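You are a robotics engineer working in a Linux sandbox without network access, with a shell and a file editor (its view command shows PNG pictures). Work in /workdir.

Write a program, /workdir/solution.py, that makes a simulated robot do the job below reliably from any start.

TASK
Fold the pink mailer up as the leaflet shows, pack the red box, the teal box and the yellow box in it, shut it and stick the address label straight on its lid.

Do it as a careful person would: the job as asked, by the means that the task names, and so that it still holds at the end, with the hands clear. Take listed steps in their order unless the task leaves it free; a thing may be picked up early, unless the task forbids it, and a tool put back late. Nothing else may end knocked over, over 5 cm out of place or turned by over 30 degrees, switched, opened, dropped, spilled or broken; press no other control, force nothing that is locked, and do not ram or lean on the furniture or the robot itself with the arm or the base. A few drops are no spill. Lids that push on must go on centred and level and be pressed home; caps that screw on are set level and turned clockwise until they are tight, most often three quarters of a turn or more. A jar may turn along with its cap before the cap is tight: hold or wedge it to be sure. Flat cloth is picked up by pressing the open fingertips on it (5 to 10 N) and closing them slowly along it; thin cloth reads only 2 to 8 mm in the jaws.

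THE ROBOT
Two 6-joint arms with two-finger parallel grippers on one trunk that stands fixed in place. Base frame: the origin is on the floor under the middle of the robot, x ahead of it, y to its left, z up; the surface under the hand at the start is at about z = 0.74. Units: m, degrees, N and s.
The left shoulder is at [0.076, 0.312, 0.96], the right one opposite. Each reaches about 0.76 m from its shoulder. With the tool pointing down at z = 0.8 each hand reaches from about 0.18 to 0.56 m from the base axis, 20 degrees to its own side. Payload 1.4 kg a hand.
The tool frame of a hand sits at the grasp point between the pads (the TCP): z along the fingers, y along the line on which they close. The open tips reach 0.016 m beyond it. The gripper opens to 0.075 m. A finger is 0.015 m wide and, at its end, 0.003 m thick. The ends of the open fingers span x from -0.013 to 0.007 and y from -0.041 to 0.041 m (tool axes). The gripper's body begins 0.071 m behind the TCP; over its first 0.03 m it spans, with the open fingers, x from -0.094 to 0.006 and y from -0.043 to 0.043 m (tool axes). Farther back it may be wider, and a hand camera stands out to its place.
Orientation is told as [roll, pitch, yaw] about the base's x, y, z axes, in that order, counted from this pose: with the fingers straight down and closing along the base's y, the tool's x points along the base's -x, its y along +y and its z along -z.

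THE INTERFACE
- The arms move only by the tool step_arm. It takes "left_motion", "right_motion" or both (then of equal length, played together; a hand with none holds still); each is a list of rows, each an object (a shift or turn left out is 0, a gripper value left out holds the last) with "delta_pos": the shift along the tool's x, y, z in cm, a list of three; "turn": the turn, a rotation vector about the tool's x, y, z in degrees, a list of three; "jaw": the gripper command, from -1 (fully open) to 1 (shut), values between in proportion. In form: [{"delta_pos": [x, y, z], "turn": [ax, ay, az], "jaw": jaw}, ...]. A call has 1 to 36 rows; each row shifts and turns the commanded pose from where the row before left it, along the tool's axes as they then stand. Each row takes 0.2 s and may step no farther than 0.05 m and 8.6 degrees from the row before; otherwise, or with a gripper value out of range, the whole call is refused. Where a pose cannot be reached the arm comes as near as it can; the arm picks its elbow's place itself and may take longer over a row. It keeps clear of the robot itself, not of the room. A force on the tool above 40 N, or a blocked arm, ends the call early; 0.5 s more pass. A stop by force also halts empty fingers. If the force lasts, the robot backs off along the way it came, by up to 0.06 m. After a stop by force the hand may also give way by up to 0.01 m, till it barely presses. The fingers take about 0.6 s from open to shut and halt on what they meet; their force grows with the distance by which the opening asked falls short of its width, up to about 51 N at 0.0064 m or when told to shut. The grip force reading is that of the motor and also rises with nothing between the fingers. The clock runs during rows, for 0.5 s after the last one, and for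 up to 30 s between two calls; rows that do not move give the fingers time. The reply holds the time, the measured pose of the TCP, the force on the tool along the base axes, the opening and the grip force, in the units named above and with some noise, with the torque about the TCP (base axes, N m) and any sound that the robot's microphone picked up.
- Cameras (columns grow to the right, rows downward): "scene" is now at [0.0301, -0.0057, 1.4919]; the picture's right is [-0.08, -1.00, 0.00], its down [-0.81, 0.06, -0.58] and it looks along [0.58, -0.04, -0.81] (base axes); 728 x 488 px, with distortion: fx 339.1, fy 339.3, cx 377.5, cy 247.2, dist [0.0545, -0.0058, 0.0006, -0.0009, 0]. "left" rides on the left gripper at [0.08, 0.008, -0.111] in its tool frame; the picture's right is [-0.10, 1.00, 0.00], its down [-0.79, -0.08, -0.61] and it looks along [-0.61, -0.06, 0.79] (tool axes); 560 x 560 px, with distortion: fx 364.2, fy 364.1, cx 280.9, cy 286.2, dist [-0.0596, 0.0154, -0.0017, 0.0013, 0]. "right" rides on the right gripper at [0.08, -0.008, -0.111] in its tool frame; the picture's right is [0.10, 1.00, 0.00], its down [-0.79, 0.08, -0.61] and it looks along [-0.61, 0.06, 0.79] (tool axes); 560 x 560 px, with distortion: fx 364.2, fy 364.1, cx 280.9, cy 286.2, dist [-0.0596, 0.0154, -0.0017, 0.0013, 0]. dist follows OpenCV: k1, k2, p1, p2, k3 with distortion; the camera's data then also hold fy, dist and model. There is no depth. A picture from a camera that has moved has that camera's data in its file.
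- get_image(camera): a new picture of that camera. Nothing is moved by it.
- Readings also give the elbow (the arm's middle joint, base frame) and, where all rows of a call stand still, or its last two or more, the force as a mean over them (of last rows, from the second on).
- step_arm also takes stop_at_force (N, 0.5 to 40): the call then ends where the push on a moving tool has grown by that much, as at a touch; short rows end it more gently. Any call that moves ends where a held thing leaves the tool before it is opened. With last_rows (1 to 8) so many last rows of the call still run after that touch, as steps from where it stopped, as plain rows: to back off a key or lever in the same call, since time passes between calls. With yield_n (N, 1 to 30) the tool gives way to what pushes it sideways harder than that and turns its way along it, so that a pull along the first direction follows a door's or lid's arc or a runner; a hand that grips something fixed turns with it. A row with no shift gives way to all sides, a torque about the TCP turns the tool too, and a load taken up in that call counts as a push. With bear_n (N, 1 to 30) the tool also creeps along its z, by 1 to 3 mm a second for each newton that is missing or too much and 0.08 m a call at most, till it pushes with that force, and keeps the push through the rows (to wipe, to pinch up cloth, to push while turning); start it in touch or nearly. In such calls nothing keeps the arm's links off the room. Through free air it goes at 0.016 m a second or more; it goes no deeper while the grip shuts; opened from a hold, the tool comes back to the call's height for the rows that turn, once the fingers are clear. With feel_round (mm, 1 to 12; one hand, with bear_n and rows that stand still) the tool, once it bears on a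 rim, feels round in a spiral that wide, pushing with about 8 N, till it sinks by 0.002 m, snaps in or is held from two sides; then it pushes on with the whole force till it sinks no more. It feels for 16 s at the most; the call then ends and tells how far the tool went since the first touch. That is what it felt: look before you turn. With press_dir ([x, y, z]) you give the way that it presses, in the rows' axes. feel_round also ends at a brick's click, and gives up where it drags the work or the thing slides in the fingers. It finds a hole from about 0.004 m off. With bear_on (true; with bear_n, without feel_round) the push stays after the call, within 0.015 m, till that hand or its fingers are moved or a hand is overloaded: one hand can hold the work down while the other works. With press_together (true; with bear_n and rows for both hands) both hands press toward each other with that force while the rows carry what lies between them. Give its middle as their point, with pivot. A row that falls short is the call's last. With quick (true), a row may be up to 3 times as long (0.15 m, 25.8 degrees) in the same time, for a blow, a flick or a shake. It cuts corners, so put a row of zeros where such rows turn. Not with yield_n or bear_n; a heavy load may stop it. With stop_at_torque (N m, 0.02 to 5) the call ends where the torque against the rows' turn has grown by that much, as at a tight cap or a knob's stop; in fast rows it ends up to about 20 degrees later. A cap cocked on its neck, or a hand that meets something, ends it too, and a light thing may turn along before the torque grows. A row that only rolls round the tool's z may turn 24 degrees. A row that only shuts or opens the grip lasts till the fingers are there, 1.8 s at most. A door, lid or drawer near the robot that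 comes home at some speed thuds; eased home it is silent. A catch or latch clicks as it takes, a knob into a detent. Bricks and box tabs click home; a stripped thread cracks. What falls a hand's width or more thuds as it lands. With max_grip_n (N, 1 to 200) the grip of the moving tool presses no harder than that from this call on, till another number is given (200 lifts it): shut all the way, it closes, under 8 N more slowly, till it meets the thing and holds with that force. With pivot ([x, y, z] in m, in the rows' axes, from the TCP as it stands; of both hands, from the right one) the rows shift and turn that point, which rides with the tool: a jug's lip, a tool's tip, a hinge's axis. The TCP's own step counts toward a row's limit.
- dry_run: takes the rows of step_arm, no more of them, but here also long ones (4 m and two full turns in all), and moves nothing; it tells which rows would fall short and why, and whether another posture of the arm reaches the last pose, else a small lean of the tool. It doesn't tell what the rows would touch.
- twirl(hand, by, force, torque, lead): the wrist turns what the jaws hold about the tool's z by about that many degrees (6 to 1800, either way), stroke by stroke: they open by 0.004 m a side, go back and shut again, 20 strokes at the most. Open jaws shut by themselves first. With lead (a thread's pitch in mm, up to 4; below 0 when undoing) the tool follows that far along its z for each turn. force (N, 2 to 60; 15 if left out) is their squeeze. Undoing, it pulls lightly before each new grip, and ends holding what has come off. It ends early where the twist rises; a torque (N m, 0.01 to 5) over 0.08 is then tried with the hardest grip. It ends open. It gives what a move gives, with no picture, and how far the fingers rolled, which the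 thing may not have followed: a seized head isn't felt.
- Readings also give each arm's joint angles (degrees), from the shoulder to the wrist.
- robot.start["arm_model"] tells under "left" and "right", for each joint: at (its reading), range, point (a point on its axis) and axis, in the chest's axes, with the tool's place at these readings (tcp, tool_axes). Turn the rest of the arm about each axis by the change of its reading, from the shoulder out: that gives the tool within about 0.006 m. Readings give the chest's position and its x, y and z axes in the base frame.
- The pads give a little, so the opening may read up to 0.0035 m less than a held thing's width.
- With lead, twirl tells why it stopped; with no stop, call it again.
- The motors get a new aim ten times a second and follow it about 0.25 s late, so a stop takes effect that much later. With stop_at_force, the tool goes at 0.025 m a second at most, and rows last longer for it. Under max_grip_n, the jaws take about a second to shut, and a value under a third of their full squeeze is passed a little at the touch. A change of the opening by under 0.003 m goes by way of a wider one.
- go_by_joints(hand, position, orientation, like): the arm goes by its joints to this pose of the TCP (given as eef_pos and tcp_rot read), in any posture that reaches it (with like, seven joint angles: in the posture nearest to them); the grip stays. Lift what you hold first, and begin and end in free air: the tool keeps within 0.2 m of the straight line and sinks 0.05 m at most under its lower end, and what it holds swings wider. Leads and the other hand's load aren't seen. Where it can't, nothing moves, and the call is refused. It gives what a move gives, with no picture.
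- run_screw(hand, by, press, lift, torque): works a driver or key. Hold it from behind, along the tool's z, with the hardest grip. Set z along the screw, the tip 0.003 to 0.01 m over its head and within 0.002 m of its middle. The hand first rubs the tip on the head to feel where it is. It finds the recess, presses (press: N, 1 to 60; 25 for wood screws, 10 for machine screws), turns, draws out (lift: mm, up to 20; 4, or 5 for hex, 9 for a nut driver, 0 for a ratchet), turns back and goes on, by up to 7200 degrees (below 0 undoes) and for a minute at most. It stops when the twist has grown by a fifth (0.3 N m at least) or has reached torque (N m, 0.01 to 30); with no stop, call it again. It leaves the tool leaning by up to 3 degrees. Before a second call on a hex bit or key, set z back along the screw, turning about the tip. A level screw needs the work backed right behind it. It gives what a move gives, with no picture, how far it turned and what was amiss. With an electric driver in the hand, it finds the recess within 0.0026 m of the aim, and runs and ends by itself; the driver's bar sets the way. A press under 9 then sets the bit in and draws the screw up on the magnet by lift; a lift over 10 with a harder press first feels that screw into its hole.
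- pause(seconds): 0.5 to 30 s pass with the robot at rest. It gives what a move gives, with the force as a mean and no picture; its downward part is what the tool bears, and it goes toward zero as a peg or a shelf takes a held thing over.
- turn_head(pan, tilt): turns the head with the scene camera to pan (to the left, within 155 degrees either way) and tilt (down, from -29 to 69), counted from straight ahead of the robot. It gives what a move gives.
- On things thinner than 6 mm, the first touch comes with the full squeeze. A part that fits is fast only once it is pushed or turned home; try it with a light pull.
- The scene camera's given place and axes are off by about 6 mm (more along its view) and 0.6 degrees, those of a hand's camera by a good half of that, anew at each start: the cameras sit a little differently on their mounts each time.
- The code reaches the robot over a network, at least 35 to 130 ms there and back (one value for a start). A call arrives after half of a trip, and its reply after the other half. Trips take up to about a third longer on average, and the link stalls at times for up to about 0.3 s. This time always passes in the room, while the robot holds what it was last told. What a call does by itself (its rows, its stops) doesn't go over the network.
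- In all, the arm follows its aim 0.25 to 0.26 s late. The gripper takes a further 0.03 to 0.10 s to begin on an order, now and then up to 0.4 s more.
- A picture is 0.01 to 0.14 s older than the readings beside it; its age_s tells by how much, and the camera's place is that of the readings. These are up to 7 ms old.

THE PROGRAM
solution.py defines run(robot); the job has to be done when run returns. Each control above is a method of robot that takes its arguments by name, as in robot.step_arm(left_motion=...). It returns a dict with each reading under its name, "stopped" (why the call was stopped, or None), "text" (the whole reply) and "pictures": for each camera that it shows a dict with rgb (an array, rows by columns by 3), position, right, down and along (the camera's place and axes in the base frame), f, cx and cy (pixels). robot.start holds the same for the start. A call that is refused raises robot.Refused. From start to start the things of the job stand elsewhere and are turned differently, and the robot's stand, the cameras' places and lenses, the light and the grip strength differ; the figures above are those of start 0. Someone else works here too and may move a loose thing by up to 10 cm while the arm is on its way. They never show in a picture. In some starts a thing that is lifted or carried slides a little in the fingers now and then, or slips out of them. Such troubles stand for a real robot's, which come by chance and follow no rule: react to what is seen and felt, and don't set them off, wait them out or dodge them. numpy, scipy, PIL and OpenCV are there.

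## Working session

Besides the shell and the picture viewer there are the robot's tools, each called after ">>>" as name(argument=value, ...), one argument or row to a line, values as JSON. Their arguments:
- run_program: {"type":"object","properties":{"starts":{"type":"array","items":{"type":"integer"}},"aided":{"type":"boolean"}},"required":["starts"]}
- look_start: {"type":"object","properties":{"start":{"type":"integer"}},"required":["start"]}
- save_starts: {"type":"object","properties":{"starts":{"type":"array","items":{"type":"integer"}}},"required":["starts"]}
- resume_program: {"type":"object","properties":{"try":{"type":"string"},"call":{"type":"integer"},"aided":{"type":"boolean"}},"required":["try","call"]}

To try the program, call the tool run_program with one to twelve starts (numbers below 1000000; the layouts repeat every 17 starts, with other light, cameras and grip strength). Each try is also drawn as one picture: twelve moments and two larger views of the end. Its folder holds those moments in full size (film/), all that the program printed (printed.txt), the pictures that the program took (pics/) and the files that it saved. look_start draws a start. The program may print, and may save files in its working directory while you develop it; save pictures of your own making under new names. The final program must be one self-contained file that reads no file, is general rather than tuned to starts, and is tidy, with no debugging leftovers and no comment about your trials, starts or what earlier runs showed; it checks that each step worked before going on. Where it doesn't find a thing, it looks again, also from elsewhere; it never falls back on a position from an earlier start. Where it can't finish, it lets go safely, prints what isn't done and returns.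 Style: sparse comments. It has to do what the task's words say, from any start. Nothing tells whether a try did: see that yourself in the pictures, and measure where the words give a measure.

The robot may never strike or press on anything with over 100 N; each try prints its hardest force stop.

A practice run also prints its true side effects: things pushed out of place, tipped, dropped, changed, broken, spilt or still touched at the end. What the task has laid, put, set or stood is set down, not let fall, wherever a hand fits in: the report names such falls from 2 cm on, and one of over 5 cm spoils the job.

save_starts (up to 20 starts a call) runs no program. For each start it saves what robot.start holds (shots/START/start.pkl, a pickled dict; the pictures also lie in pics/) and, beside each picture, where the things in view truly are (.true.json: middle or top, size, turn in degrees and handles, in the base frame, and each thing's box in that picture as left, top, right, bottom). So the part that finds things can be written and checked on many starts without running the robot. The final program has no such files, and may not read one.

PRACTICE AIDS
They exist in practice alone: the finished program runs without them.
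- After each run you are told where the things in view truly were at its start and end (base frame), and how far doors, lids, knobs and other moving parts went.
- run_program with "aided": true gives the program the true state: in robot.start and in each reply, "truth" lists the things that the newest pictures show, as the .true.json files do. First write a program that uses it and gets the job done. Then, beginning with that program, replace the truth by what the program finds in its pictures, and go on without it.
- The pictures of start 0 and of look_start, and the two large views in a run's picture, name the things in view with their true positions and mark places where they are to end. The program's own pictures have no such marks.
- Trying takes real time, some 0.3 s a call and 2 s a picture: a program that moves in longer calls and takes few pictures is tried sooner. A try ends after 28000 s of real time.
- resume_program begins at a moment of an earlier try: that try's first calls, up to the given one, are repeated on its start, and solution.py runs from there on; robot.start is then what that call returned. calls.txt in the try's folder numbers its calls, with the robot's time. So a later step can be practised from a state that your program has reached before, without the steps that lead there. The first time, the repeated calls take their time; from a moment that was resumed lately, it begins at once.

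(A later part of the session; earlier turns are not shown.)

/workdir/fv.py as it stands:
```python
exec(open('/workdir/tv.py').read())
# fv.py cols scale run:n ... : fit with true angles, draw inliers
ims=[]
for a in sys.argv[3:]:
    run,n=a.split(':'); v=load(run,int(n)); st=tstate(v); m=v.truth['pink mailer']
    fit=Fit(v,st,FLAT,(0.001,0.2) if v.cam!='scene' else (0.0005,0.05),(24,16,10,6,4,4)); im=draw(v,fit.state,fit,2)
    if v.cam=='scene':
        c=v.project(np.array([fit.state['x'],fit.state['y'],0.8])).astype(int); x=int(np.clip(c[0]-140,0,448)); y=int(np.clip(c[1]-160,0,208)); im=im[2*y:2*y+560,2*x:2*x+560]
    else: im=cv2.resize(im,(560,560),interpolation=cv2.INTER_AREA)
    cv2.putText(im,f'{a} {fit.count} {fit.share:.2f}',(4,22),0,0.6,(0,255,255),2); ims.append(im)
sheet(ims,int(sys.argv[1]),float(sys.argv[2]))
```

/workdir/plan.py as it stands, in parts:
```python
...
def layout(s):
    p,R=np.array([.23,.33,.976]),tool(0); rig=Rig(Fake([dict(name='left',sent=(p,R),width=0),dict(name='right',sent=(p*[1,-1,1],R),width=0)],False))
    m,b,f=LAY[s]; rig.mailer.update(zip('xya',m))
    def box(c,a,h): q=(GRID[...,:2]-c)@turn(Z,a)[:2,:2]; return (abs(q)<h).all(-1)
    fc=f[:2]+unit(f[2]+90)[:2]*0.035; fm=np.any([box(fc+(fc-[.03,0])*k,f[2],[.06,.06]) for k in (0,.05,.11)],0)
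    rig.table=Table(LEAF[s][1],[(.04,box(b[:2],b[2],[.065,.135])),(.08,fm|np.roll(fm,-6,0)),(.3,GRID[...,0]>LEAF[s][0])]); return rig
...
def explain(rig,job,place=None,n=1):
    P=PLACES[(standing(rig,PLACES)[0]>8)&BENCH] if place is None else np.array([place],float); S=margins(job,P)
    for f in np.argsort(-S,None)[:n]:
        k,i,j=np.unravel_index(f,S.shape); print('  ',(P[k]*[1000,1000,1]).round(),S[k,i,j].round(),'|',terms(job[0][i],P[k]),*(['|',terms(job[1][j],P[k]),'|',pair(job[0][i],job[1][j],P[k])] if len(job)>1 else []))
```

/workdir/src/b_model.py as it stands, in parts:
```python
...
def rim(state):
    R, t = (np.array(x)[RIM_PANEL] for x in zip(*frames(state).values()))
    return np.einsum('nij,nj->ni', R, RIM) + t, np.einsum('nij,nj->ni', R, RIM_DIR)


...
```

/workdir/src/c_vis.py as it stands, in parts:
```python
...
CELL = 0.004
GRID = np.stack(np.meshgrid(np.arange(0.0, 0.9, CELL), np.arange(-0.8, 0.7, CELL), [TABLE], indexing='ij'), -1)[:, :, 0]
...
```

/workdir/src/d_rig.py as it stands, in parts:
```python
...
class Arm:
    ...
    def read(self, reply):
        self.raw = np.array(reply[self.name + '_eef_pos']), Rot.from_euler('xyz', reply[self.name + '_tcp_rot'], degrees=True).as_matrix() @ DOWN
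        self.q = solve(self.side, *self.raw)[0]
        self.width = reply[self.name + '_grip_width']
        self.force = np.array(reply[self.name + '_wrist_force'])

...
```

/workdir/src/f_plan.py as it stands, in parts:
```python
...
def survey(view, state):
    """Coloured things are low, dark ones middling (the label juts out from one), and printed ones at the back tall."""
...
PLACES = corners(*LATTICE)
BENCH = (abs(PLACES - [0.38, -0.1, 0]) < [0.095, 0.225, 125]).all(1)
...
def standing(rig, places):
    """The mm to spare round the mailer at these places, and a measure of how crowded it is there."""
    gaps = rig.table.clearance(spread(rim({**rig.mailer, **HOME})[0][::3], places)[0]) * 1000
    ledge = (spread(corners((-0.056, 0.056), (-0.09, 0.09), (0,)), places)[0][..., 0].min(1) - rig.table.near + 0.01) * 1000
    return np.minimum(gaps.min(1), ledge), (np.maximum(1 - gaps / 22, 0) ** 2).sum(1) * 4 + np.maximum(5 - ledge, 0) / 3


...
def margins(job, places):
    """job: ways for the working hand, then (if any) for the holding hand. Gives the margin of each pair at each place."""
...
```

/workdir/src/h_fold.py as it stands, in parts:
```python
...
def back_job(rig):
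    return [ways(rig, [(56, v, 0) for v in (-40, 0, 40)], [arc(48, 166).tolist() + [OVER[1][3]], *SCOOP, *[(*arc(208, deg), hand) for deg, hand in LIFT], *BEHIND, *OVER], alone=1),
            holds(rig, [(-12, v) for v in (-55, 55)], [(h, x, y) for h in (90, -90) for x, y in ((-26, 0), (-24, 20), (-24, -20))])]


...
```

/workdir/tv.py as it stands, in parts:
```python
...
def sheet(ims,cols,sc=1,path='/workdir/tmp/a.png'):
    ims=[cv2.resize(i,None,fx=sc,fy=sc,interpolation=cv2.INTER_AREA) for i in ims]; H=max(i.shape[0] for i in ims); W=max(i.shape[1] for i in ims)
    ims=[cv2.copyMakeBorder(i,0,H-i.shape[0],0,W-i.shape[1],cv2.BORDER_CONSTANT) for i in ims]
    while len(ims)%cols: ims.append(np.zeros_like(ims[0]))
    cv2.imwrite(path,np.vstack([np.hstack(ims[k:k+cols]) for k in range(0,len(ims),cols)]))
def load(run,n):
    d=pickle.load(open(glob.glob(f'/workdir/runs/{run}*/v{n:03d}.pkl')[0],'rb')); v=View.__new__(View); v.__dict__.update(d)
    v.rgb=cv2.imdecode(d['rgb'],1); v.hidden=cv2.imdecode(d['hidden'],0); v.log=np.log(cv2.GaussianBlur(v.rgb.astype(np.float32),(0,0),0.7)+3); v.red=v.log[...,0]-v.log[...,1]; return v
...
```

```bash
cd /workdir; echo S2; tail -n 52 runs/091_start2/log.txt | cut -c1-170; echo S0; tail -n 30 runs/091_start0/log.txt | cut -c1-170
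```

```text
S2
goal [410 60 -70] -5.59 7.25 24
carry left 1 (-58, -45, 32, (90, 0, 0)) 25
   peek 55 l [0 -0.2 -0.2] e [0 0 2.1 -0.1 -0.2 0] 89 0.85 | M422,46,-70
clamp    l c [-58 -45 30] d [9 1 7] w 1.5 F [0 0 4] | M428,39,-69 
led      l c [-77 -47 32] d [10 1 6] w 1.5 F [2 1 1] | M419,52,-70/1 FW87
   look 56 s [7.8 -14.5 0.9] LFE2 RFE-2 F22 F53 270 0.91 | M420,48,-70 
goal [440 80 -70] -3.38 7.4 32
carry left 1 (-58, -45, 32, (90, 0, 0)) 25
   peek 57 l [0.3 -0.2 -0.1] e [0 0 2.2 0 -0.2 0] 88 0.85 | M420,48,-70
clamp    l c [-58 -45 30] d [14 4 11] w 1.5 F [0 1 1] | M430,36,-69/1 FW86
led      l c [-83 -11 32] d [8 -4 8] w 1.6 F [-1 -2 4] | M440,71,-71 
   look 58 s [1.2 -17.3 0.1] LFE2 RFE-2 F22 F53 289 0.97 | M444,65,-71 
TROUBLE the mailer could not be brought within reach M444,65,-71 FW54
   look 59 s [-0.1 0 0] LFE2 RFE-3 F22 F53 289 0.97 | M444,65,-71 
== fold the back wall (not yet): call 184 t 270.0 view 59 M444,65,-71 FW54 
-- fold the back wall 1
goal [410 60 -70] 0.55 7.25 24
carry left 1 (-58, -45, 32, (90, 0, 15)) 25
   peek 60 l [-3.3 -1.4 0.1] e [0.1 0.1 1.2 -0.1 -0.1 0] 59 0.7 | M444,65,-71
clamp    l c [-58 -49 31] d [5 1 6] w 1.5 F [-2 -1 2] | M448,61,-70 
led      l c [-66 -75 33] d [5 1 4] w 1.5 F [0 2 2] | M420,61,-70 
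   look 61 s [10.1 -9.8 1.8] LFE2 RFE-2 F22 F53 277 0.93 | M423,53,-69 
goal [440 80 -70] -8.68 7.35 32.79
carry left -1 (-58, -45, 32, (-90, 0, 0)) 25
   peek 62 l [0.7 1 -0.4] e [0 0 2.2 0 -0.2 0] 77 0.83 | M423,53,-69
clamp    l c [-58 46 30] d [10 0 7] w 1.5 F [0 0 1] | M429,45,-69 
led      l c [-77 76 32] d [2 -4 4] w 1.5 F [-1 -1 0] | M440,77,-71 
   look 63 s [0.1 -12.3 -0.4] LFE2 RFE2 F22 F53 287 0.97 | M443,70,-71 
   ways 2 6 2.8
   peek 64 l [1.7 0.3 -0.2] e [-0.1 0 -0.6 -0.2 -0.4 0] 114 0.88 | M443,70,-71
!! room left -1 None
press    l c [-12 57 1] d [-1 2 -1] w 0 F [0 2 14] | M443,70,-71 FW54 TF20
   peek 65 r [1.9 -1.8 -0.3] e [-0.1 0.1 -1.5 0.1 -0.1 0] 99 0.88 | M443,70,-71
scoop    r c [224 -40 98] d [3 0 -22] w 36.1 F [2 2 -1] | M443,70,-71 BW11 FW54 LID9 TF28
clamp    r c [234 -40 92] d [-2 1 -19] w 1.1 F [-1 -2 1] | M443,68,-71 BW11 FW54 LID10 TF43
off      r c [143 -40 162] d [2 -1 -24] w 30.1 F [1 0 -2] | M444,68,-71 BW7 FW54 LID70 TF-14
   look 66 s [0 -2 0.3] LBE-7 LFE2 RBE-8 RFE0 B30 F32 F53 LID36 161 0.76 | M444,68,-71 BW7 FW54 LID70 TF-14
behind   r c [276 -40 20] d [0 0 0] w 0 F [6 2 13] | M444,68,-71 BW6 FW54 LID56 TF-13
up       r c [74 -39 46] d [16 -29 -39] w 0 F [6 -4 0] | M441,83,-78 BW11 FW50 LFE-3 LID85
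swing    r c [99 -39 30] d [-8 -30 -24] w 0 F [2 -5 1] | M441,83,-79 BW11 FW50 LFE-3 LID84
swing    r c [100 -39 28] d [-10 -30 -21] w 0 F [4 -2 -1] | M441,83,-79 BW11 FW50 LFE-3 LID84
swing    r c [99 -39 30] d [-13 -31 -19] w 0 F [5 -3 0] | M441,84,-79 BW14 FW49 LFE-3 LID81
swing    r c [95 -39 35] d [-21 -35 -12] w 0 F [7 -3 -1] | M439,89,-82 BW25 FW46 LFE-4 LID71
swing    r c [70 -39 48] d [-36 -36 0] w 0 F [4 -3 4] | M439,100,-89 BW58 FW41 LFE-3 LID63
swing    r c [21 -38 36] d [-15 -19 -27] w 0 F [2 -1 2] | M439,100,-89 BW100 FW41 LFE-3 LID39
bear     r c [8 -38 4] d [-3 -20 -7] w 0 F [11 -4 16] | M439,100,-89 BW104 FW41 LFE-3 LID33
gone     l c [-153 59 111] d [-2 -1 0] w 0 F [-1 -3 0] | M438,102,-88 BW102 FW41 LID53 TF-16
over     r c [11 -38 18] d [-3 -19 -20] w 0 F [1 -4 8] | M438,103,-88 BW102 FW41 LID53 TF-16
back     r c [176 -40 141] d [-14 -5 -29] w 0 F [-1 0 -1] | M435,146,-88 BW56 FW42 LID56 TF-16
   look 67 s [-9.4 80.3 -16.7] LBE-7 LFE2 RBE-7 RFE-7 B65 F28 F50 LID17 199 0.62 | M435,146,-88 FW42 TF-16
== fold the back wall: call 232 t 342.9 view 67 M435,146,-88 FW42 TF-16 
-- crease the front wall 
S0
squeeze  r c [253 -34 -2] d [-2 -2 -3] w 65 F [2 0 27] | M428,34,-69 
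rolled   r c [218 -33 -1] d [5 0 -6] w 53.4 F [3 -1 23] | M428,34,-69 TF46
   peek 39 r [1.6 -2.8 -0.2] e [-0.1 0.1 0.5 0.1 0.1 0] F24 73 0.99 | M427,35,-69
   pinch 0.7 8.8 -2.8 TF22
   look 40 s [0.3 -2.3 0] LFE4 RFE-1 F19 F54 265 0.9 | M427,35,-69 FW56
   ways 2 5 7
   peek 41 l [0.8 -1.7 -0.1] e [0 0.1 0.3 0 -0.1 0] 98 0.85 | M427,35,-69
press    l c [-10 55 0] d [-2 3 -1] w 0 F [-1 1 16] | M427,35,-69 FW56 TF22
   peek 42 r [2.4 -0.1 -0.4] e [-0.1 0 -1.6 0.1 -0.2 0] 92 0.8 | M427,35,-69
scoop    r c [223 -39 99] d [4 3 0] w 35.8 F [1 2 -1] | M427,35,-69 BW14 FW56 LID11 TF29
clamp    r c [233 -39 93] d [3 3 4] w 1 F [-1 -1 0] | M427,35,-69 BW12 FW56 LID11 TF42
off      r c [181 -39 236] d [2 -3 0] w 30.1 F [-1 -2 -2] | M428,35,-69 BW38 FW56 TF4
   look 43 s [-2.3 -1.6 0.2] LBE7 LFE4 RBE7 RFE4 B39 F6 F52 LID1 192 0.85 | M428,35,-69 BW38 FW56 TF4
behind   r c [238 -34 18] d [0 0 0] w 0 F [0 -2 1] | M428,35,-69 BW38 FW56 TF4
up       r c [74 -36 46] d [3 -3 -3] w 0 F [1 3 0] | M428,35,-69 BW74 FW56 LID3
swing    r c [58 -36 51] d [-5 -6 -2] w 0 F [1 0 -1] | M428,35,-69 BW91 FW56
swing    r c [47 -35 50] d [-6 -5 -4] w 0 F [2 0 0] | M428,35,-69 BW106 FW56
swing    r c [22 -35 37] d [0 -5 -2] w 0 F [4 -3 3] | M428,35,-69 BW130 FW56 LLW-5 LID-9
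bear     r c [20 -35 33] d [0 -5 0] w 0 F [4 -1 6] | M428,35,-69 BW134 FW56 LLW-5 LID-17
gone     l c [-150 59 110] d [-1 0 0] w 0 F [1 2 0] | M428,36,-69 BW139 FW56 LID-4 TF2
over     r c [11 -35 18] d [3 -5 6] w 0 F [2 -1 9] | M428,36,-69 BW146 FW56 LID-4 RBE-7 TF2
over     r c [9 -35 13] d [3 -5 8] w 0 F [2 -1 14] | M428,36,-69 BW149 FW56 LID-4 RBE-13 TF2
over     r c [9 -35 13] d [2 -6 6] w 0 F [1 -2 16] | M428,36,-69 BW151 FW56 LID-4 RBE-20 TF2
over     r c [9 -35 13] d [2 -6 4] w 0 F [0 -1 19] | M428,36,-69 BW153 FW56 LID-4 RBE-26 TF2
over     r c [9 -35 13] d [1 -6 2] w 0 F [1 -2 20] | M428,36,-69 BW157 FW56 LID-4 RBE-33 TF2
over     r c [9 -35 13] d [1 -6 -1] w 0 F [0 0 23] | M428,36,-69 BW160 FW56 LID-4 RBE-43 TF2
back     r c [176 -37 142] d [1 -4 -5] w 0 F [-1 -2 -1] | M428,37,-69 BW90 FW56 LID-3 RBE-23 TF2
   look 44 s [2 2.8 -0.9] LBE-12 LFE3 RBE-22 RFE4 B91 F1 F54 LID-3 250 0.9 | M428,37,-69 FW56 LID-3 TF2
== fold the back wall: call 143 t 211.4 view 44 M428,37,-69 FW56 LID-3 TF2 
-- crease the front wall 
```

```bash
cd /workdir; cat tv.py | head -30; cat src/e_cal.py; sed -n 1,24p runs/091_start3/log.txt | cut -c1-200; python - <<'E'
import pickle,glob,numpy as np
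for s in (0,1,2,3,4,5,6,7,8,10,13,15):
    f=sorted(glob.glob(f'runs/091_start{s}/v*.pkl'))[-1]; d=pickle.load(open(f,'rb')); m=d['truth']['pink mailer']
    print(s, np.round((np.array([d['state']['x'],d['state']['y']])-m['centre'][:2])*1000), round((d['state']['a']-m['yaw']-90+180)%360-180,1))
E
```

```text
import pickle,glob,sys,os,json,time
for f in sorted(glob.glob('/workdir/src/*.py')):
    exec(compile(open(f).read(),f,'exec'))
np.set_printoptions(precision=4,suppress=True,linewidth=200)
def draw(v,S,fit=None,sc=1):
    im=cv2.resize(v.rgb[:,:,::-1].copy(),None,fx=sc,fy=sc,interpolation=cv2.INTER_CUBIC); e=None if fit is None else fit.e
    cs,_=cv2.findContours(cv2.resize(v.hidden,None,fx=sc,fy=sc),cv2.RETR_LIST,cv2.CHAIN_APPROX_NONE); cv2.drawContours(im,cs,-1,(0,200,200),1)
    for p in v.project(rim(S)[0],e): cv2.circle(im,tuple(np.clip((p+.5)*sc,-9999,9999).astype(int).tolist()),1,(255,80,0),-1)
    if fit is not None and fit.count:
        for p,r in zip(fit.edges[1],fit.edges[3]): cv2.circle(im,tuple(((p+.5)*sc).astype(int).tolist()),1,(0,255,0) if abs(r)<2 else (0,0,255),-1)
    return im
def sheet(ims,cols,sc=1,path='/workdir/tmp/a.png'):
    ims=[cv2.resize(i,None,fx=sc,fy=sc,interpolation=cv2.INTER_AREA) for i in ims]; H=max(i.shape[0] for i in ims); W=max(i.shape[1] for i in ims)
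    ims=[cv2.copyMakeBorder(i,0,H-i.shape[0],0,W-i.shape[1],cv2.BORDER_CONSTANT) for i in ims]
    while len(ims)%cols: ims.append(np.zeros_like(ims[0]))
    cv2.imwrite(path,np.vstack([np.hstack(ims[k:k+cols]) for k in range(0,len(ims),cols)]))
def load(run,n):
    d=pickle.load(open(glob.glob(f'/workdir/runs/{run}*/v{n:03d}.pkl')[0],'rb')); v=View.__new__(View); v.__dict__.update(d)
    v.rgb=cv2.imdecode(d['rgb'],1); v.hidden=cv2.imdecode(d['hidden'],0); v.log=np.log(cv2.GaussianBlur(v.rgb.astype(np.float32),(0,0),0.7)+3); v.red=v.log[...,0]-v.log[...,1]; return v
TN={'front':'front wall','back':'back wall','lid':'lid','flap':'tuck flap'}
for n,w in (('L','left '),('R','right ')): TN.update({n+'front ear':w+'front ear',n+'back ear':w+'back ear',n+'outer':w+'outer wall',n+'top':w+'wall top',n+'inner':w+'inner wall',n+'wing':w+'lid wing'})
def tstate(v): return {**v.state,**{k:v.truth[t]['now'] for k,t in TN.items() if t in v.truth}}
def shot(s):
    st=pickle.load(open(f'/workdir/shots/{s}/start.pkl','rb')); v=View(st['pictures']['scene']); arms=Arm('left',st),Arm('right',st); v.hide(arms[0].parts()+arms[1].parts())
    T={t['name']:t for t in (lambda j: j if isinstance(j,list) else j.get('things',j))(json.load(open(glob.glob(f'/workdir/shots/{s}/pics/*scene.true.json')[0])))}
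    return v,T


FLAT = {'x': 0.02, 'y': 0.02, 'a': 5}


def find_blank(rig):
    view = rig.view()
    fit = Fit(view, locate(view, rig.mailer, range(0, 360, 6), 0.3), FLAT, (0.006, 0.5), (10, 6, 4, 4))
    if fit.share < 0.7 or fit.count < 100:
        raise Trouble('the flat mailer was not found')
    view.p, view.R = view.moved(fit.e)
    rig.mailer, rig.scene_error, rig.table = fit.state, rig.scene_error + fit.e, survey(view, fit.state)
    rig.whites['scene'] = table_colour(view)


def lookouts(rig, arm, view):
    """Varied poses from which the hand's camera sees much of the blank's outline."""
    chance = np.random.RandomState(0)
    edge = rim(rig.mailer)[0][silhouette(rig.view(), rig.mailer)[0]]
    inward = bearing(edge.mean(0) - shoulder(arm.side))
    out = []
    for heading, back, aside in ((0, 10, 0), (45, 0, 25), (85, 15, 0), (70, 40, -10), (40, 25, 36), (0, 40, 10), (-70, 35, 10), (-85, 5, 0), (-45, 10, -30), (0, 0, -20)):
        R = turn(Z, inward) @ tool(heading * arm.side, -back, aside * arm.side)
        best = (40, None)
        for tip in chance.uniform([0.28, -0.2, 0.82], [0.52, 0.2, 0.86], (150, 3)) + [0, rig.mailer['y'], 0]:
            body = np.vstack(hand_parts(0)) @ R.T + tip - R @ TIP
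            if body[:, 0].max() > 0.6 or body[:, 0].min() < 0.2 or arm.room(tip, R) < 10 or tip[1] * arm.side < -0.2:
                continue
            view.p, view.R = tip + R @ (view.mount[0] - TIP), R @ view.mount[1]
            near = edge[((edge - view.p) @ view.R[:, 2] > 0.05) & (norm(edge - view.p) < 0.4)]
            near = near[view.open_at(view.project(near))] if len(near) else near
            if len(near) > 40:
                score = len(near) * np.linalg.svd(near - near.mean(0))[1][1] ** 0.5 * chance.uniform(1, 1.3)
                best = max(best, (score, tip), key=lambda b: b[0])
        if best[1] is not None:
            out.append((best[1], R))
    return out


def fit_arm(arm, seen):
    def misses(x):
        out = [x]
        for q, mount, pivot, p, R, weight in seen:
            mp, mR = arm.camera(q, mount, x * ARM_ERROR)
            r = weight @ np.r_[mp + mR @ pivot - p - R @ pivot, turn_of(mR @ R.T)]
            out.append(r / (1 + r @ r / 25) ** 0.4)
        return np.concatenate(out)
    return least_squares(misses, arm.error / ARM_ERROR, max_nfev=12).x * ARM_ERROR


def calibrate(rig, arm):
    """Finds the arm's errors by looking at the flat blank from several sides."""
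    seen, slips, whites = [], [], []
    for tip, R in lookouts(rig, arm, rig.view(arm)):
        try:
            rig.move({arm: [(tip, R, SHUT)]}, speed=0.18, spin=35)
        except Stop:
            continue
        slips.append((arm.lead, arm.q - arm.want))
        view = rig.view(arm)
        reaches = (24, 16, 10, 6, 4) if len(seen) > 2 else (64, 48, 36, 24, 16, 10, 6, 4)
        fit = Fit(view, rig.mailer, {}, (0.012, 4) if len(seen) < 3 else (0.006, 1.5), reaches)
        if fit.share > 0.7 and fit.count > 50:
            noise = np.linalg.inv(fit.info + np.diag([1e3] * 3 + [0.01] * 3)) + np.diag([0.0008] * 3 + [0.15] * 3) ** 2
            seen.append((arm.q, view.mount, view.pivot @ view.R, *view.moved(fit.e), np.linalg.inv(np.linalg.cholesky(noise))))
            arm.error = fit_arm(arm, seen)
            whites.append(table_colour(view))
    if len(seen) < 5:
        raise Trouble(f'the {arm.name} arm could not be calibrated')
    rig.whites[arm.name] = np.median(whites, 0)
    lead, miss = np.array(slips).transpose(1, 0, 2)
    spread = lead - lead.mean(0)
    arm.lag = arm.lag - (spread * miss).sum(0) / ((spread ** 2).sum(0) + 2)
    note('cal', arm.name, len(seen))
    park(rig, arm)
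-- find the mailer 
== find the mailer: call 3 t 3.6 view 1 M494,-256,114  
-- calibrate the left arm 
cal left 9
   look 13 s [0.1 0 0] 297 1 | M494,-256,114 
== calibrate the left arm: call 25 t 30.6 view 13 M494,-256,114  
-- calibrate the right arm 
cal right 10
   look 26 s [0 -0.1 0] 298 1 | M494,-256,114 
== calibrate the right arm: call 49 t 58.1 view 26 M494,-256,114  
-- raise the front wall 
goal [410 -280 100] -10.24 12.38 20
drag [195 -50 0] [-25 122 0] 25
   look 27 s [-0.1 0 0] 198 0.98 | M494,-256,114 
dragged  l c [181 -27 0] d [-1 -1 1] w 0 F [-3 -4 7] | M455,-280,105 
   look 28 s [-1.6 -0.1 4.2] 298 1 | M455,-280,105 
goal [410 -280 100] -8.68 12.38 16
drag [195 50 0] [-25 -175 0] 25
   look 29 s [-0.2 0.2 0] 167 0.89 | M455,-280,105 
dragged  l c [204 58 0] d [-1 3 0] w 0 F [-2 -2 7] | M439,-282,102 
   look 30 s [-1.5 -0.5 1] 296 1 | M438,-281,102 
   ways 10 10 0.64
   ways 2 0 35.53
   peek 31 r [5.9 1 0.3] e [-0.2 0 -1.3 0.1 0.1 0] 72 0.96 | M438,-281,102
0 [ 0. -9.] 0.2
1 [-4. -5.] -0.6
2 [  5. -80.] 17.8
3 [-20.  -3.] -0.8
4 [0. 7.] -0.2
5 [3. 4.] -0.1
6 [-2.  3.] -0.2
7 [-1.  5.] 0.2
8 [ 3. -1.] 2.1
10 [ 5. 30.] -5.5
13 [10.  7.] -1.4
15 [-12.  -6.] 0.5
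```

```bash
cd /workdir; cat plan.py; python fv.py 3 0.7 091_start2:63 091_start2:65 091_start2:66
```

```text
exec(open('/workdir/fake.py').read())
LEAF=[(.82,.28),(.72,.19),(.76,.23),(.74,.205),(.71,.19),(.79,.228),(.685,.19),(.68,.19),(.79,.28),(.67,.19),(.76,.225),(.755,.225),(.64,.19),(.69,.2),(.72,.2),(.74,.215),(.675,.19)]
LAY="0: .481,-.059,-25|.509,.276,90|.445,-.393,-78; 1: .379,-.101,-36|.404,.207,90|.387,-.503,-103; 2: .495,.086,-100|.458,.32,80|.432,-.351,-75; 3: .494,-.256,114|.433,.105,110|.422,-.557,-69; 4: .356,-.003,14|.463,.267,87|.398,-.38,-82; 5: .427,-.176,-20|.439,.16,90|.467,-.48,-98; 6: .328,-.182,-9|.57,.146,90|.383,-.497,-77; 7: .344,-.25,-21|.444,.123,90|.365,-.507,-122; 8: .443,-.156,28|.492,.183,100|.518,-.495,-97; 9: .345,-.153,-16|.318,.267,160|.392,-.471,-122; 10: .449,.056,38|.425,.351,72|.462,-.295,-72; 11: .423,.003,-33|.447,.285,95|.436,-.399,-88; 12: .298,-.154,15|.358,.154,78|.309,-.462,-119; 13: .332,-.24,37|.385,.148,100|.384,-.503,-126; 14: .376,-.178,2|.347,.261,13|.404,-.51,-96; 15: .394,-.113,-2|.595,.209,76|.43,-.518,-83; 16: .419,-.205,102|.487,.187,90|.387,-.444,-104"
LAY=[[np.array(eval(p)) for p in l.split(':')[1].split('|')] for l in LAY.split(';')]
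def layout(s):
    p,R=np.array([.23,.33,.976]),tool(0); rig=Rig(Fake([dict(name='left',sent=(p,R),width=0),dict(name='right',sent=(p*[1,-1,1],R),width=0)],False))
    m,b,f=LAY[s]; rig.mailer.update(zip('xya',m))
    def box(c,a,h): q=(GRID[...,:2]-c)@turn(Z,a)[:2,:2]; return (abs(q)<h).all(-1)
    fc=f[:2]+unit(f[2]+90)[:2]*0.035; fm=np.any([box(fc+(fc-[.03,0])*k,f[2],[.06,.06]) for k in (0,.05,.11)],0)
    rig.table=Table(LEAF[s][1],[(.04,box(b[:2],b[2],[.065,.135])),(.08,fm|np.roll(fm,-6,0)),(.3,GRID[...,0]>LEAF[s][0])]); return rig
def tryjobs(rig,*jobs):
    here=place_of(rig.mailer); sc=margins(jobs[0],here[None]).max()
    if sc>7: return f'{sc:.0f}'
    g=best_place(rig,jobs); sp=slide(rig,g)[1]; rig.mailer.update(zip('xya',g)); return f'({sc:.0f})>{g[0]*1000:.0f},{g[1]*1000:.0f},{g[2]:.0f} m{margins(jobs[0],g[None]).max():.0f} s{sp:.0f}'
def why(way,place):
    tips,Q=spread(way.tips,np.array([place],float)); R=Q[0]@way.axes; q,st=solve(way.arm.side,tips[0]-R@TIP,R)
    m=np.minimum(q-LOW,HIGH-q)
    print(way.arm.name,way.frame.flip,way.frame.at[:2],' '.join(f"{'s' if s+5<x.min() else x.argmin()}:{min(s+5,x.min()):.0f}" for x,s in zip(m,st)), 'tot',way.margin(np.array([place],float)).round())
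def amap(rig,job,amin=-180):
    P=corners(np.arange(0.29,0.5,0.015),np.arange(-0.32,0.13,0.02),np.arange(-180,180,10)); ok=standing(rig,P)>8; P=P[ok]; sc=margins(job,P).max((1,2))
    print(' | '.join(f"{a}: {sc[k].max():.0f}@{P[k][sc[k].argmax()][0]*1000:.0f},{P[k][sc[k].argmax()][1]*1000:.0f} n{(sc[k]>9).sum()}" for a in range(-180,180,10) for k in [P[:,2]==a] if k.any() and sc[k].max()>0))
def terms(way,place):
    P=np.array([place],float); tips,axes=way.poses(P); tips,axes=tips[0],axes[0]; arm=way.arm; rig=way.frame.rig
    q,st=solve(arm.side,tips-axes@TIP,axes); m=np.minimum(q-LOW,HIGH-q); k=np.unravel_index(m.argmin(),m.shape)
    C=balls(arm.side,tips,axes); cl=rig.table.clearance(C)-RADII; kc=np.unravel_index(cl.argmin(),cl.shape); tr=off_trunk(C)
    return f"{arm.name[0]}{way.frame.flip:+d} {way.points[0][3] if isinstance(way.points[0][3],tuple) else ''} j{k[1]}@{k[0]}:{m.min():.0f} st@{st.argmin()}:{st.min()+5:.0f} cl{kc[1]}@{kc[0]}:{cl.min()*700:.0f} tr@{tr.argmin()}:{(tr.min()-.012)*700:.0f}"
def pair(a,b,place):
    P=np.array([place],float); left=unit(90-P[:,2]); ap=a.wrists[:,None]-b.wrists
    crossed=((left@ap.reshape(-1,3).T*a.arm.side).min(1)+0.05)*500
    A,B=(balls(w.arm.side,*w.poses(P))[0][w.alone:] for w in (a,b)); g=between(A[:,None],B[None],-3)
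    return f"cross {crossed[0]:.0f} gap{np.unravel_index(g.argmin(),g.shape)[0]},{np.unravel_index(g.argmin(),g.shape)[1]}:{(g.min()-.015)*500:.0f}"
def explain(rig,job,place=None,n=1):
    P=PLACES[(standing(rig,PLACES)[0]>8)&BENCH] if place is None else np.array([place],float); S=margins(job,P)
    for f in np.argsort(-S,None)[:n]:
        k,i,j=np.unravel_index(f,S.shape); print('  ',(P[k]*[1000,1000,1]).round(),S[k,i,j].round(),'|',terms(job[0][i],P[k]),*(['|',terms(job[1][j],P[k]),'|',pair(job[0][i],job[1][j],P[k])] if len(job)>1 else []))
```

View /workdir/tmp/a.png

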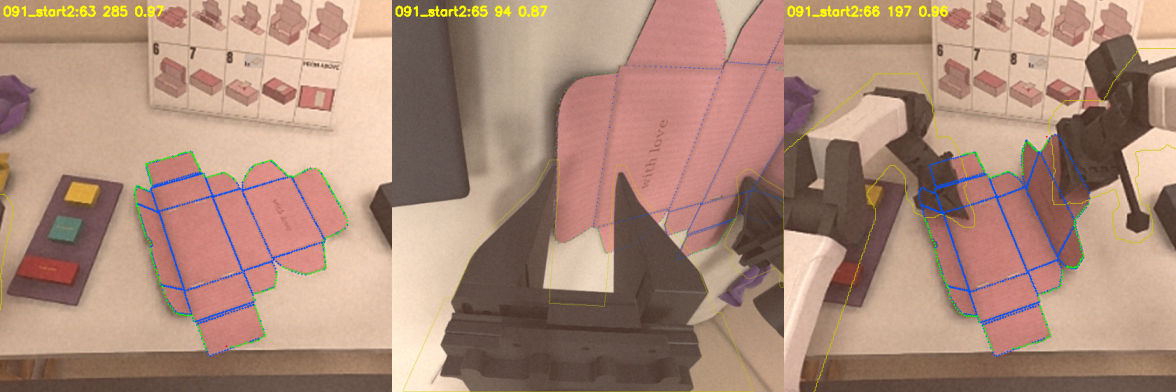

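```bash
cd /workdir; grep -n "ARM_ERROR\|^STIFF\|^LAG\|^LOW\|^HIGH\|^RADII" src/a_kin.py; sed -n '/^def balls/,/^def off_trunk/p' src/a_kin.py; cat > tmp/t1.py <<'E'
exec(open('/workdir/plan.py').read())
for s in (4,2,10,5):
    rig=layout(s); rig.mailer.update(front=52,flap=20); job=back_job(rig)
    P=PLACES[(standing(rig,PLACES)[0]>8)&BENCH]; S=margins(job,P).max((1,2))
    print(s,len(job[0]),len(job[1]),' | '.join(f"{a}: {S[k].max():.0f} n{(S[k]>5).sum()}" for a in range(-180,180,10) for k in [P[:,2]==a] if k.any() and S[k].max()>0))
    explain(rig,job,n=1)
rig=layout(4); rig.mailer.update(front=52,flap=20); job=back_job(rig)
for p in ([.425,.04,-70],[.434,.01,-70],[.41,.04,-70],[.425,.06,-70]): explain(rig,job,p)
E
python tmp/t1.py; cat src/i_side.py
```

```text
20:LOW = np.array([-148, -88, 2, -88, 2, -118.0])
21:HIGH = np.array([173, 118, 175, 88, 178, 118.0])
22:STIFF = np.array([80, 80, 80, 10, 10, 10.0])
23:LAG = np.array([0.23, 0.85, 0.6, 0.52, 0.53, 0.47])
25:ARM_ERROR = np.array([2.5] * 6 + [0.02] * 3 + [0.6] * 3 + [0.6] * 2 + [0.004] * 3 + [0.4] * 3)
156:RADII = np.r_[LIMB[:, 2], HAND[:, 3]]
def balls(side, tips, axes):
    q = np.radians(solve(side, tips - axes @ TIP, axes)[0])
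    u = unit(-side * np.degrees(q[..., :1]))
    fore = q[..., 1:2] + q[..., 2:3] - np.pi / 2
    slope = np.repeat(np.concatenate([fore - KNEE, fore + q[..., 3:4]], -1), 3, -1)[..., None]
    along, across = np.cos(slope) * u - np.sin(slope) * Z, np.sin(slope) * u + np.cos(slope) * Z
    ends = (tips - axes @ (TIP + WRIST))[..., None, :] - along[..., 3:4, :] * np.repeat([LINK, 0], 3)[:, None]
    return np.concatenate([ends + along * LIMB[:, :1] + across * LIMB[:, 1:2], HAND[:, :3] @ np.swapaxes(axes, -1, -2) + tips[..., None, :]], -2)


def off_trunk(C):
4 12 20 -90: 0 n0 | -80: 6 n3 | -70: 12 n8 | 70: 1 n0
   [425.  40. -70.] 12.0 | r+1 (90, 22, 0) j3@12:12 st@12:21 cl11@1:15 tr@0:90 | l+1 (90, -24, 20) j3@0:30 st@0:24 cl12@0:12 tr@0:155 | cross 98 gap18,0:18
2 12 20 -80: 8 n1 | -70: 11 n5 | 70: 5 n0 | 80: 1 n0 | 90: 0 n0
   [425.  80. -70.] 11.0 | r+1 (90, 22, 0) j3@12:15 st@9:19 cl15@1:11 tr@0:90 | l+1 (90, -24, 20) j3@0:29 st@0:29 cl12@0:12 tr@0:155 | cross 98 gap8,0:15
10 12 20 70: 6 n1 | 80: 1 n0 | 90: 0 n0
   [395. -80.  70.] 6.0 | l-1 (90, 22, 0) j3@9:22 st@9:34 cl14@1:7 tr@0:70 | r+1 (90, -24, 20) j5@0:6 st@0:312 cl4@0:11 tr@0:8 | cross 45 gap18,0:16
5 12 20 -120: 13 n8 | -110: 15 n4 | -100: 10 n3 | -90: 15 n8 | -80: 12 n10 | -70: 13 n4
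   [ 395.  -40. -110.] 15.0 | r+1 (90, 22, 0) j3@9:15 st@9:38 cl13@12:17 tr@1:27 | l+1 (90, -24, -20) j2@0:58 st@0:187 cl14@0:18 tr@0:33 | cross 78 gap8,0:14
   [425.  40. -70.] 12.0 | r+1 (90, 22, 0) j3@12:12 st@12:21 cl11@1:15 tr@0:90 | l+1 (90, -24, 20) j3@0:30 st@0:24 cl12@0:12 tr@0:155 | cross 98 gap18,0:18
   [434.  10. -70.] 2.0 | r+1 (90, 22, 0) j3@12:6 st@12:10 cl11@1:2 tr@0:97 | l+1 (-90, -26, 0) j5@0:4 st@0:214 cl3@0:55 tr@0:58 | cross 59 gap8,0:14
   [410.  40. -70.] 10.0 | r+1 (90, 22, 0) j3@12:17 st@12:36 cl11@1:10 tr@0:80 | l+1 (90, -24, 20) j3@0:35 st@0:39 cl12@0:12 tr@0:144 | cross 98 gap18,0:18
   [425.  60. -70.] 4.0 | r+1 (90, 22, 0) j3@12:14 st@12:22 cl8@13:21 tr@0:90 | l+1 (-90, -24, -20) j5@0:4 st@0:277 cl3@0:16 tr@0:27 | cross 45 gap18,0:17


def pushing(points, force):
    """Adds a push along the way to each of the points."""
    way = np.gradient([p[:3] for p in points], axis=0)
    return [(*p, None, None)[:5] + (tuple(force * d / norm(d)),) for p, d in zip(points, way)]


def swung(point, Q, about):
    x, y, z, hand, *rest = point
    return (*(Q @ ([x, y, z] - about) + about), Q @ axes_of(hand), *rest)


def rolled(point, roll, tilt=0):
    """A point when the mailer is rolled onto the far edge of its base; one on the front wall, when that also leans out."""
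    return swung(swung(point, turn(Y, -tilt), -56 * X), turn(X, roll), -91 * Y)


def inner_finger(y, z, lean, opening, roll=0, tilt=0):
    """A step in rolling a side wall: the working hand's point, and how the holding hand then holds the mailer."""
    hand = 0, -18, lean
    return rolled((*([-20, y, z] + tool(*hand) @ Y * opening * 500), hand, opening), roll), (roll, tilt)


RAISED = 20, 14
UPRIGHT = (27, 89, 32, (0, -40, 10))
BACK_EAR = [(108, 148, 70, (0, 0, 44)), (95, 122, 14), (67, 125, 18, (0, -12, 44)), (46, 122, 22, (0, -22, 44)), (31, 109, 22, (15, -28, 42)),
            (25, 88, 18, (30, -30, 40)), (29, 69, 12, (45, -30, 40)), (39, 57, 7, (60, -30, 30)), (49, 55, 7, (65, -30, 28))]
FRONT_EAR = [(-116, 112, 85, (0, 0, 20)), (-114, 112, 34), (-78, 122, 34), (-52, 122, 34, (0, -10, 20)), (-29, 110, 32),
             (-20, 93, 32, (0, -15, 20)), (-21, 74, 32), (-34, 58, 32, (5, -10, 10)), (-46, 55, 32, (0, -5, 10))]
ABOVE = inner_finger(70, 125, 22, 0)[0]
FROM_BELOW = [inner_finger(y, z, 40, 0, *RAISED) for y, z in ((245, 20), (240, -28), (205, -28), (202, 3), (190, 32))]
BY_OUTER = [inner_finger(y, z, 40, 0, *RAISED) for y, z in ((200, 20), (190, -28), (138, -28), (138, 0), (127, 33), (108, 48), (94, 50), (125, 50), (170, 45))]
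ROLL_IN = [inner_finger(*step) for step in (
    (157, 68, 42, 0, *RAISED), (125, 80, 44, 0.03, 13, 14), (90, 84, 42, 0.05, 6, 10), (56, 82, 40, 0.048),
    (50, 64, 25, 0.046), (54, 47, 14, 0.039), (63, 32, 6, 0.029), (72, 22, 0, 0.02))]
LOCKED = (90, 90, 90)


def side_job(rig, side, points, held=(0, 0)):
    frames = [Frame(rig, arm, flip=side) for arm in rig.arms]
    hands = [(heading, 0, lean) for heading in (90, -90) for lean in (-28, -18, -5, 8)]
    return [[Way(m, points) for m in frames],
            [way for m in frames for way in grasps(m, hands, PLACES_ON_FRONT, lambda point: [rolled(point, *held)])]]


def ears_job(rig, side):
    return side_job(rig, side, BACK_EAR + FRONT_EAR)


def wall_job(rig, side):
    return side_job(rig, side, [point for point, _ in FROM_BELOW + ROLL_IN] + [UPRIGHT], RAISED)


def straighten(m):
    """Pulls the back wall upright by its ear."""
    state = m.rig.mailer
    low = spot(state, SIDES[m.flip] + 'back ear', 88, 118 * m.flip) * [1, m.flip, 1]
    hand = (0, 50 - state['back'], 10)
    m.reach((*low - tool(*hand) @ Z * 65, hand, 0.04))
    check(m)
    m.go(low, speed=0.08, free=True)
    clamp(m, low)
    m.go((*UPRIGHT, None, (0, 0, -1)), speed=0.04, spin=15, tag='upright')
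    m.go((*UPRIGHT, 0.04, FREE), UPRIGHT, UPRIGHT, UPRIGHT[:3] - tool(*UPRIGHT[3]) @ Z * 70, tag='off')
    m.rig.mailer['back'] = 88


def sweep(m, points, hold):
    m.go(points[1], speed=0.08, free=True)
    *along, last = pushing(points[2:], 1)
    m.go(*along, speed=0.08)
    push = 2 * np.array(last[5])
    m.rig.move({m.arm: m.path([(*last[:5], tuple(push))]), hold.arm: hold.frame.path([(*hold.points[1], None, tuple(-push))])}, speed=0.06, wait=1, tag='ear')
    m.rig.move({m.arm: m.path([(*points[-2], None, FREE)]), hold.arm: hold.frame.path([(*hold.points[1], None, FREE)])}, speed=0.08)


def ears(rig, side):
    back, front = names = [SIDES[side] + end + ' ear' for end in ('back', 'front')]
    work, hold = arrange(rig, ears_job(rig, side), wall_job(rig, side))
    m = work.frame
    take(hold)
    rig.expect(*[dict(zip(names, shape)) for shape in product((86, 0), repeat=2)])
    if rig.mailer[back] < 72:
        m.reach((*BACK_EAR[0], SHUT))
        check(m)
        sweep(m, BACK_EAR, hold)
        m.go(*[(x, y, 9, hand) for x, y, _, hand in BACK_EAR[-3:3:-1]], (28, 122, 12), (15, 150, 85), speed=0.08, tag='back')
        rig.mailer[back] = 86
    if rig.mailer[front] < 72:
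        m.reach((*FRONT_EAR[0], SHUT))
        check(m)
        sweep(m, FRONT_EAR, hold)
        m.go(*FRONT_EAR[-3:-5:-1], (-28, 118, 34), (-28, 125, 100), speed=0.08, tag='back')
    let_go(hold)
    overlook(rig)
    return min(rig.mailer[back], rig.mailer[front]) >= 72 - 5 * rig.tries


def squeeze(m):
    """Squeezes the double wall and drags its inner side down, so that the tabs go into their slots."""
    m.go((-20, 88, 22, None, 0.012, FREE), wait=1, tag='sq')
    m.go((-20, 88, 22, None, SHUT), wait=4, max_grip_n=9, tag='sq')
    for force in (4, 12):
        if m.rig.clicks < 2:
            m.go((-20, 88, 9, None, None, (0, 0, -force)), speed=0.04, tag='sq')
    m.go((-20, 86, m.tip()[2], None, 0.018, FREE), wait=2, max_grip_n=200)


def roll_wall(rig, side, names):
    work, hold = arrange(rig, wall_job(rig, side))
    m, held = work.frame, hold.points[1]
    outer, top, inner = map(rig.mailer.get, names)
    steps = (BY_OUTER if top + inner > 50 and outer < 30 else FROM_BELOW) + ROLL_IN
    points = [point for point, _ in steps]
    take(hold)
    if rig.mailer['back'] < 85:
        straighten(m)
    m.reach(ABOVE)
    check(m)
    rig.clicks = 0
    rig.expect(*[dict(zip(names, shape)) for shape in (LOCKED, (52, 42, 42), (5, 0, 0), (5, 85, 15))])
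    m.go((*points[0][:2], 170, *points[0][3:]), free=True)
    hold.frame.go(rolled(held, *RAISED), speed=0.05, spin=20, tag='rolled')
    m.go(*points[:2], free=True)
    for point, (_, pose) in zip(pushing(points[2:], 0.5), steps[2:]):
        rig.move({m.arm: m.path([point]), hold.arm: hold.frame.path([rolled(held, *pose)])}, speed=0.08, tag='side')
    squeeze(m)
    m.go(*points[-2:-5:-1], (*points[-4][:2], 125), speed=0.08, tag='off')
    let_go(hold)
    overlook(rig)


def seat(rig, side):
    """Presses on the top of a double wall till both its tabs have clicked."""
    options = [Way(Frame(rig, arm, flip=side), [(0, 87, 85, (heading, -8, 0), SHUT), (0, 87, 63)]) for arm in rig.arms for heading in (-60, 0, 60)]
    way, = arrange(rig, [options])
    m = way.frame
    m.reach(way.points[0])
    check(m)
    for u, force in ((0, 10), (0, 20), (-28, 16), (22, 16)):
        if rig.clicks < 2:
            m.go((u, 87, 68), speed=0.05, free=True)
            m.go((u, 87, 63, None, None, (0, 0, -force)), speed=0.04, wait=1, tag='top')
            m.go((u, 87, 68, None, None, FREE))
    m.go((-10, 87, 100))


def side_wall(rig, side):
    names = [SIDES[side] + part for part in ('outer', 'top', 'inner')]
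    roll_wall(rig, side, names)
    if rig.mailer[names[0]] > 75 and rig.clicks < 2:
        rig.mailer.update(zip(names, LOCKED))
        rig.expect(dict(zip(names, LOCKED)), dict(zip(names, (52, 42, 42))))
        seat(rig, side)
        overlook(rig)
    note('   clicks', rig.clicks)
    if rig.mailer[names[0]] > 75 and (rig.clicks >= 2 or rig.tries):
        rig.fix({**dict.fromkeys(names + [SIDES[side] + end + ' ear' for end in ('back', 'front')], 90), 'front': 87})
        return True
```

```bash
cd /workdir; cat > tmp/t2.py <<'E'
exec(open('/workdir/tv.py').read())
v=load('091_start2',65)
for k,t in v.truth.items():
    if 'feed' in k or 'label' in k or 'board' in k: print(k,{a:b for a,b in t.items() if a not in('box',)})
print(v.state['x'],v.state['y'],v.state['a'], v.hands[1][0][0])
v=load('091_start2',63); T=survey(v,v.state)
im=np.zeros(GRID.shape[:2]+(3,),np.uint8)
for c,(h,a) in enumerate(T.maps[:3]): im[...,c]=255*(a==0)
for p in rim(v.state)[0]:
    i,j=((p[:2]-GRID[0,0,:2])/CELL).astype(int); im[i,j]=(200,200,200)
print(GRID[0,0],GRID.shape,CELL)
a=cv2.resize(im[::-1,::-1],None,fx=2,fy=2,interpolation=cv2.INTER_NEAREST)
sheet([v.rgb[:,:,::-1],a],2)
m=T.maps[1][1]==0; P=GRID[m]; P=P[P[:,1]<0]; print(P.min(0),P.max(0))
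E
python tmp/t2.py; sed -n '/^LIMB/,/^RADII/p' src/a_kin.py
```

```text
address label {'name': 'address label', 'centre': [0.432, -0.351, 0.815], 'size': [0.05, 0.08, 0.0], 'yaw': -75.0, 'tilt': 0, 'foot_top_z': [0.815, 0.816], 'fresh': True}
purple gift board {'name': 'purple gift board', 'centre': [0.458, 0.32, 0.745], 'size': [0.13, 0.27, 0.01], 'yaw': 79.0, 'tilt': 0, 'foot_top_z': [0.74, 0.75], 'fresh': False}
label feeder {'name': 'label feeder', 'centre': [0.474, -0.34, 0.777], 'size': [0.12, 0.118, 0.075], 'yaw': -75.0, 'tilt': 0, 'foot_top_z': [0.74, 0.815], 'fresh': True}
0.44007473178569734 0.06770971566391339 -70.44644993575086 [ 0.5002 -0.2051  0.8036]
[ 0.   -0.8   0.74] (225, 375, 3) 0.004
[ 0.396 -0.448  0.74 ] [ 0.592 -0.272  0.74 ]
LIMB = np.array([(-165, 45, 45), (-91, 29, 43), (-19, 8, 47), (-61, 5, 49), (-3, 1, 36), (-2, 63, 39)]) / 1000
HAND = np.array([(-43, 0, -171, 34), (-43, 0, -135, 28), (90, 0, -136, 18), (30, 0, -140, 12), (-75, 0, -98, 24), (-12, 0, -100, 24), (-82, 50, -75, 15),
                 (-82, -50, -75, 15), (-30, 35, -80, 18), (-30, -35, -80, 18), (-22, 0, -48, 30), (-10, 0, -26, 19), (-2, 0, -6, 8)]) / 1000
RADII = np.r_[LIMB[:, 2], HAND[:, 3]]
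```

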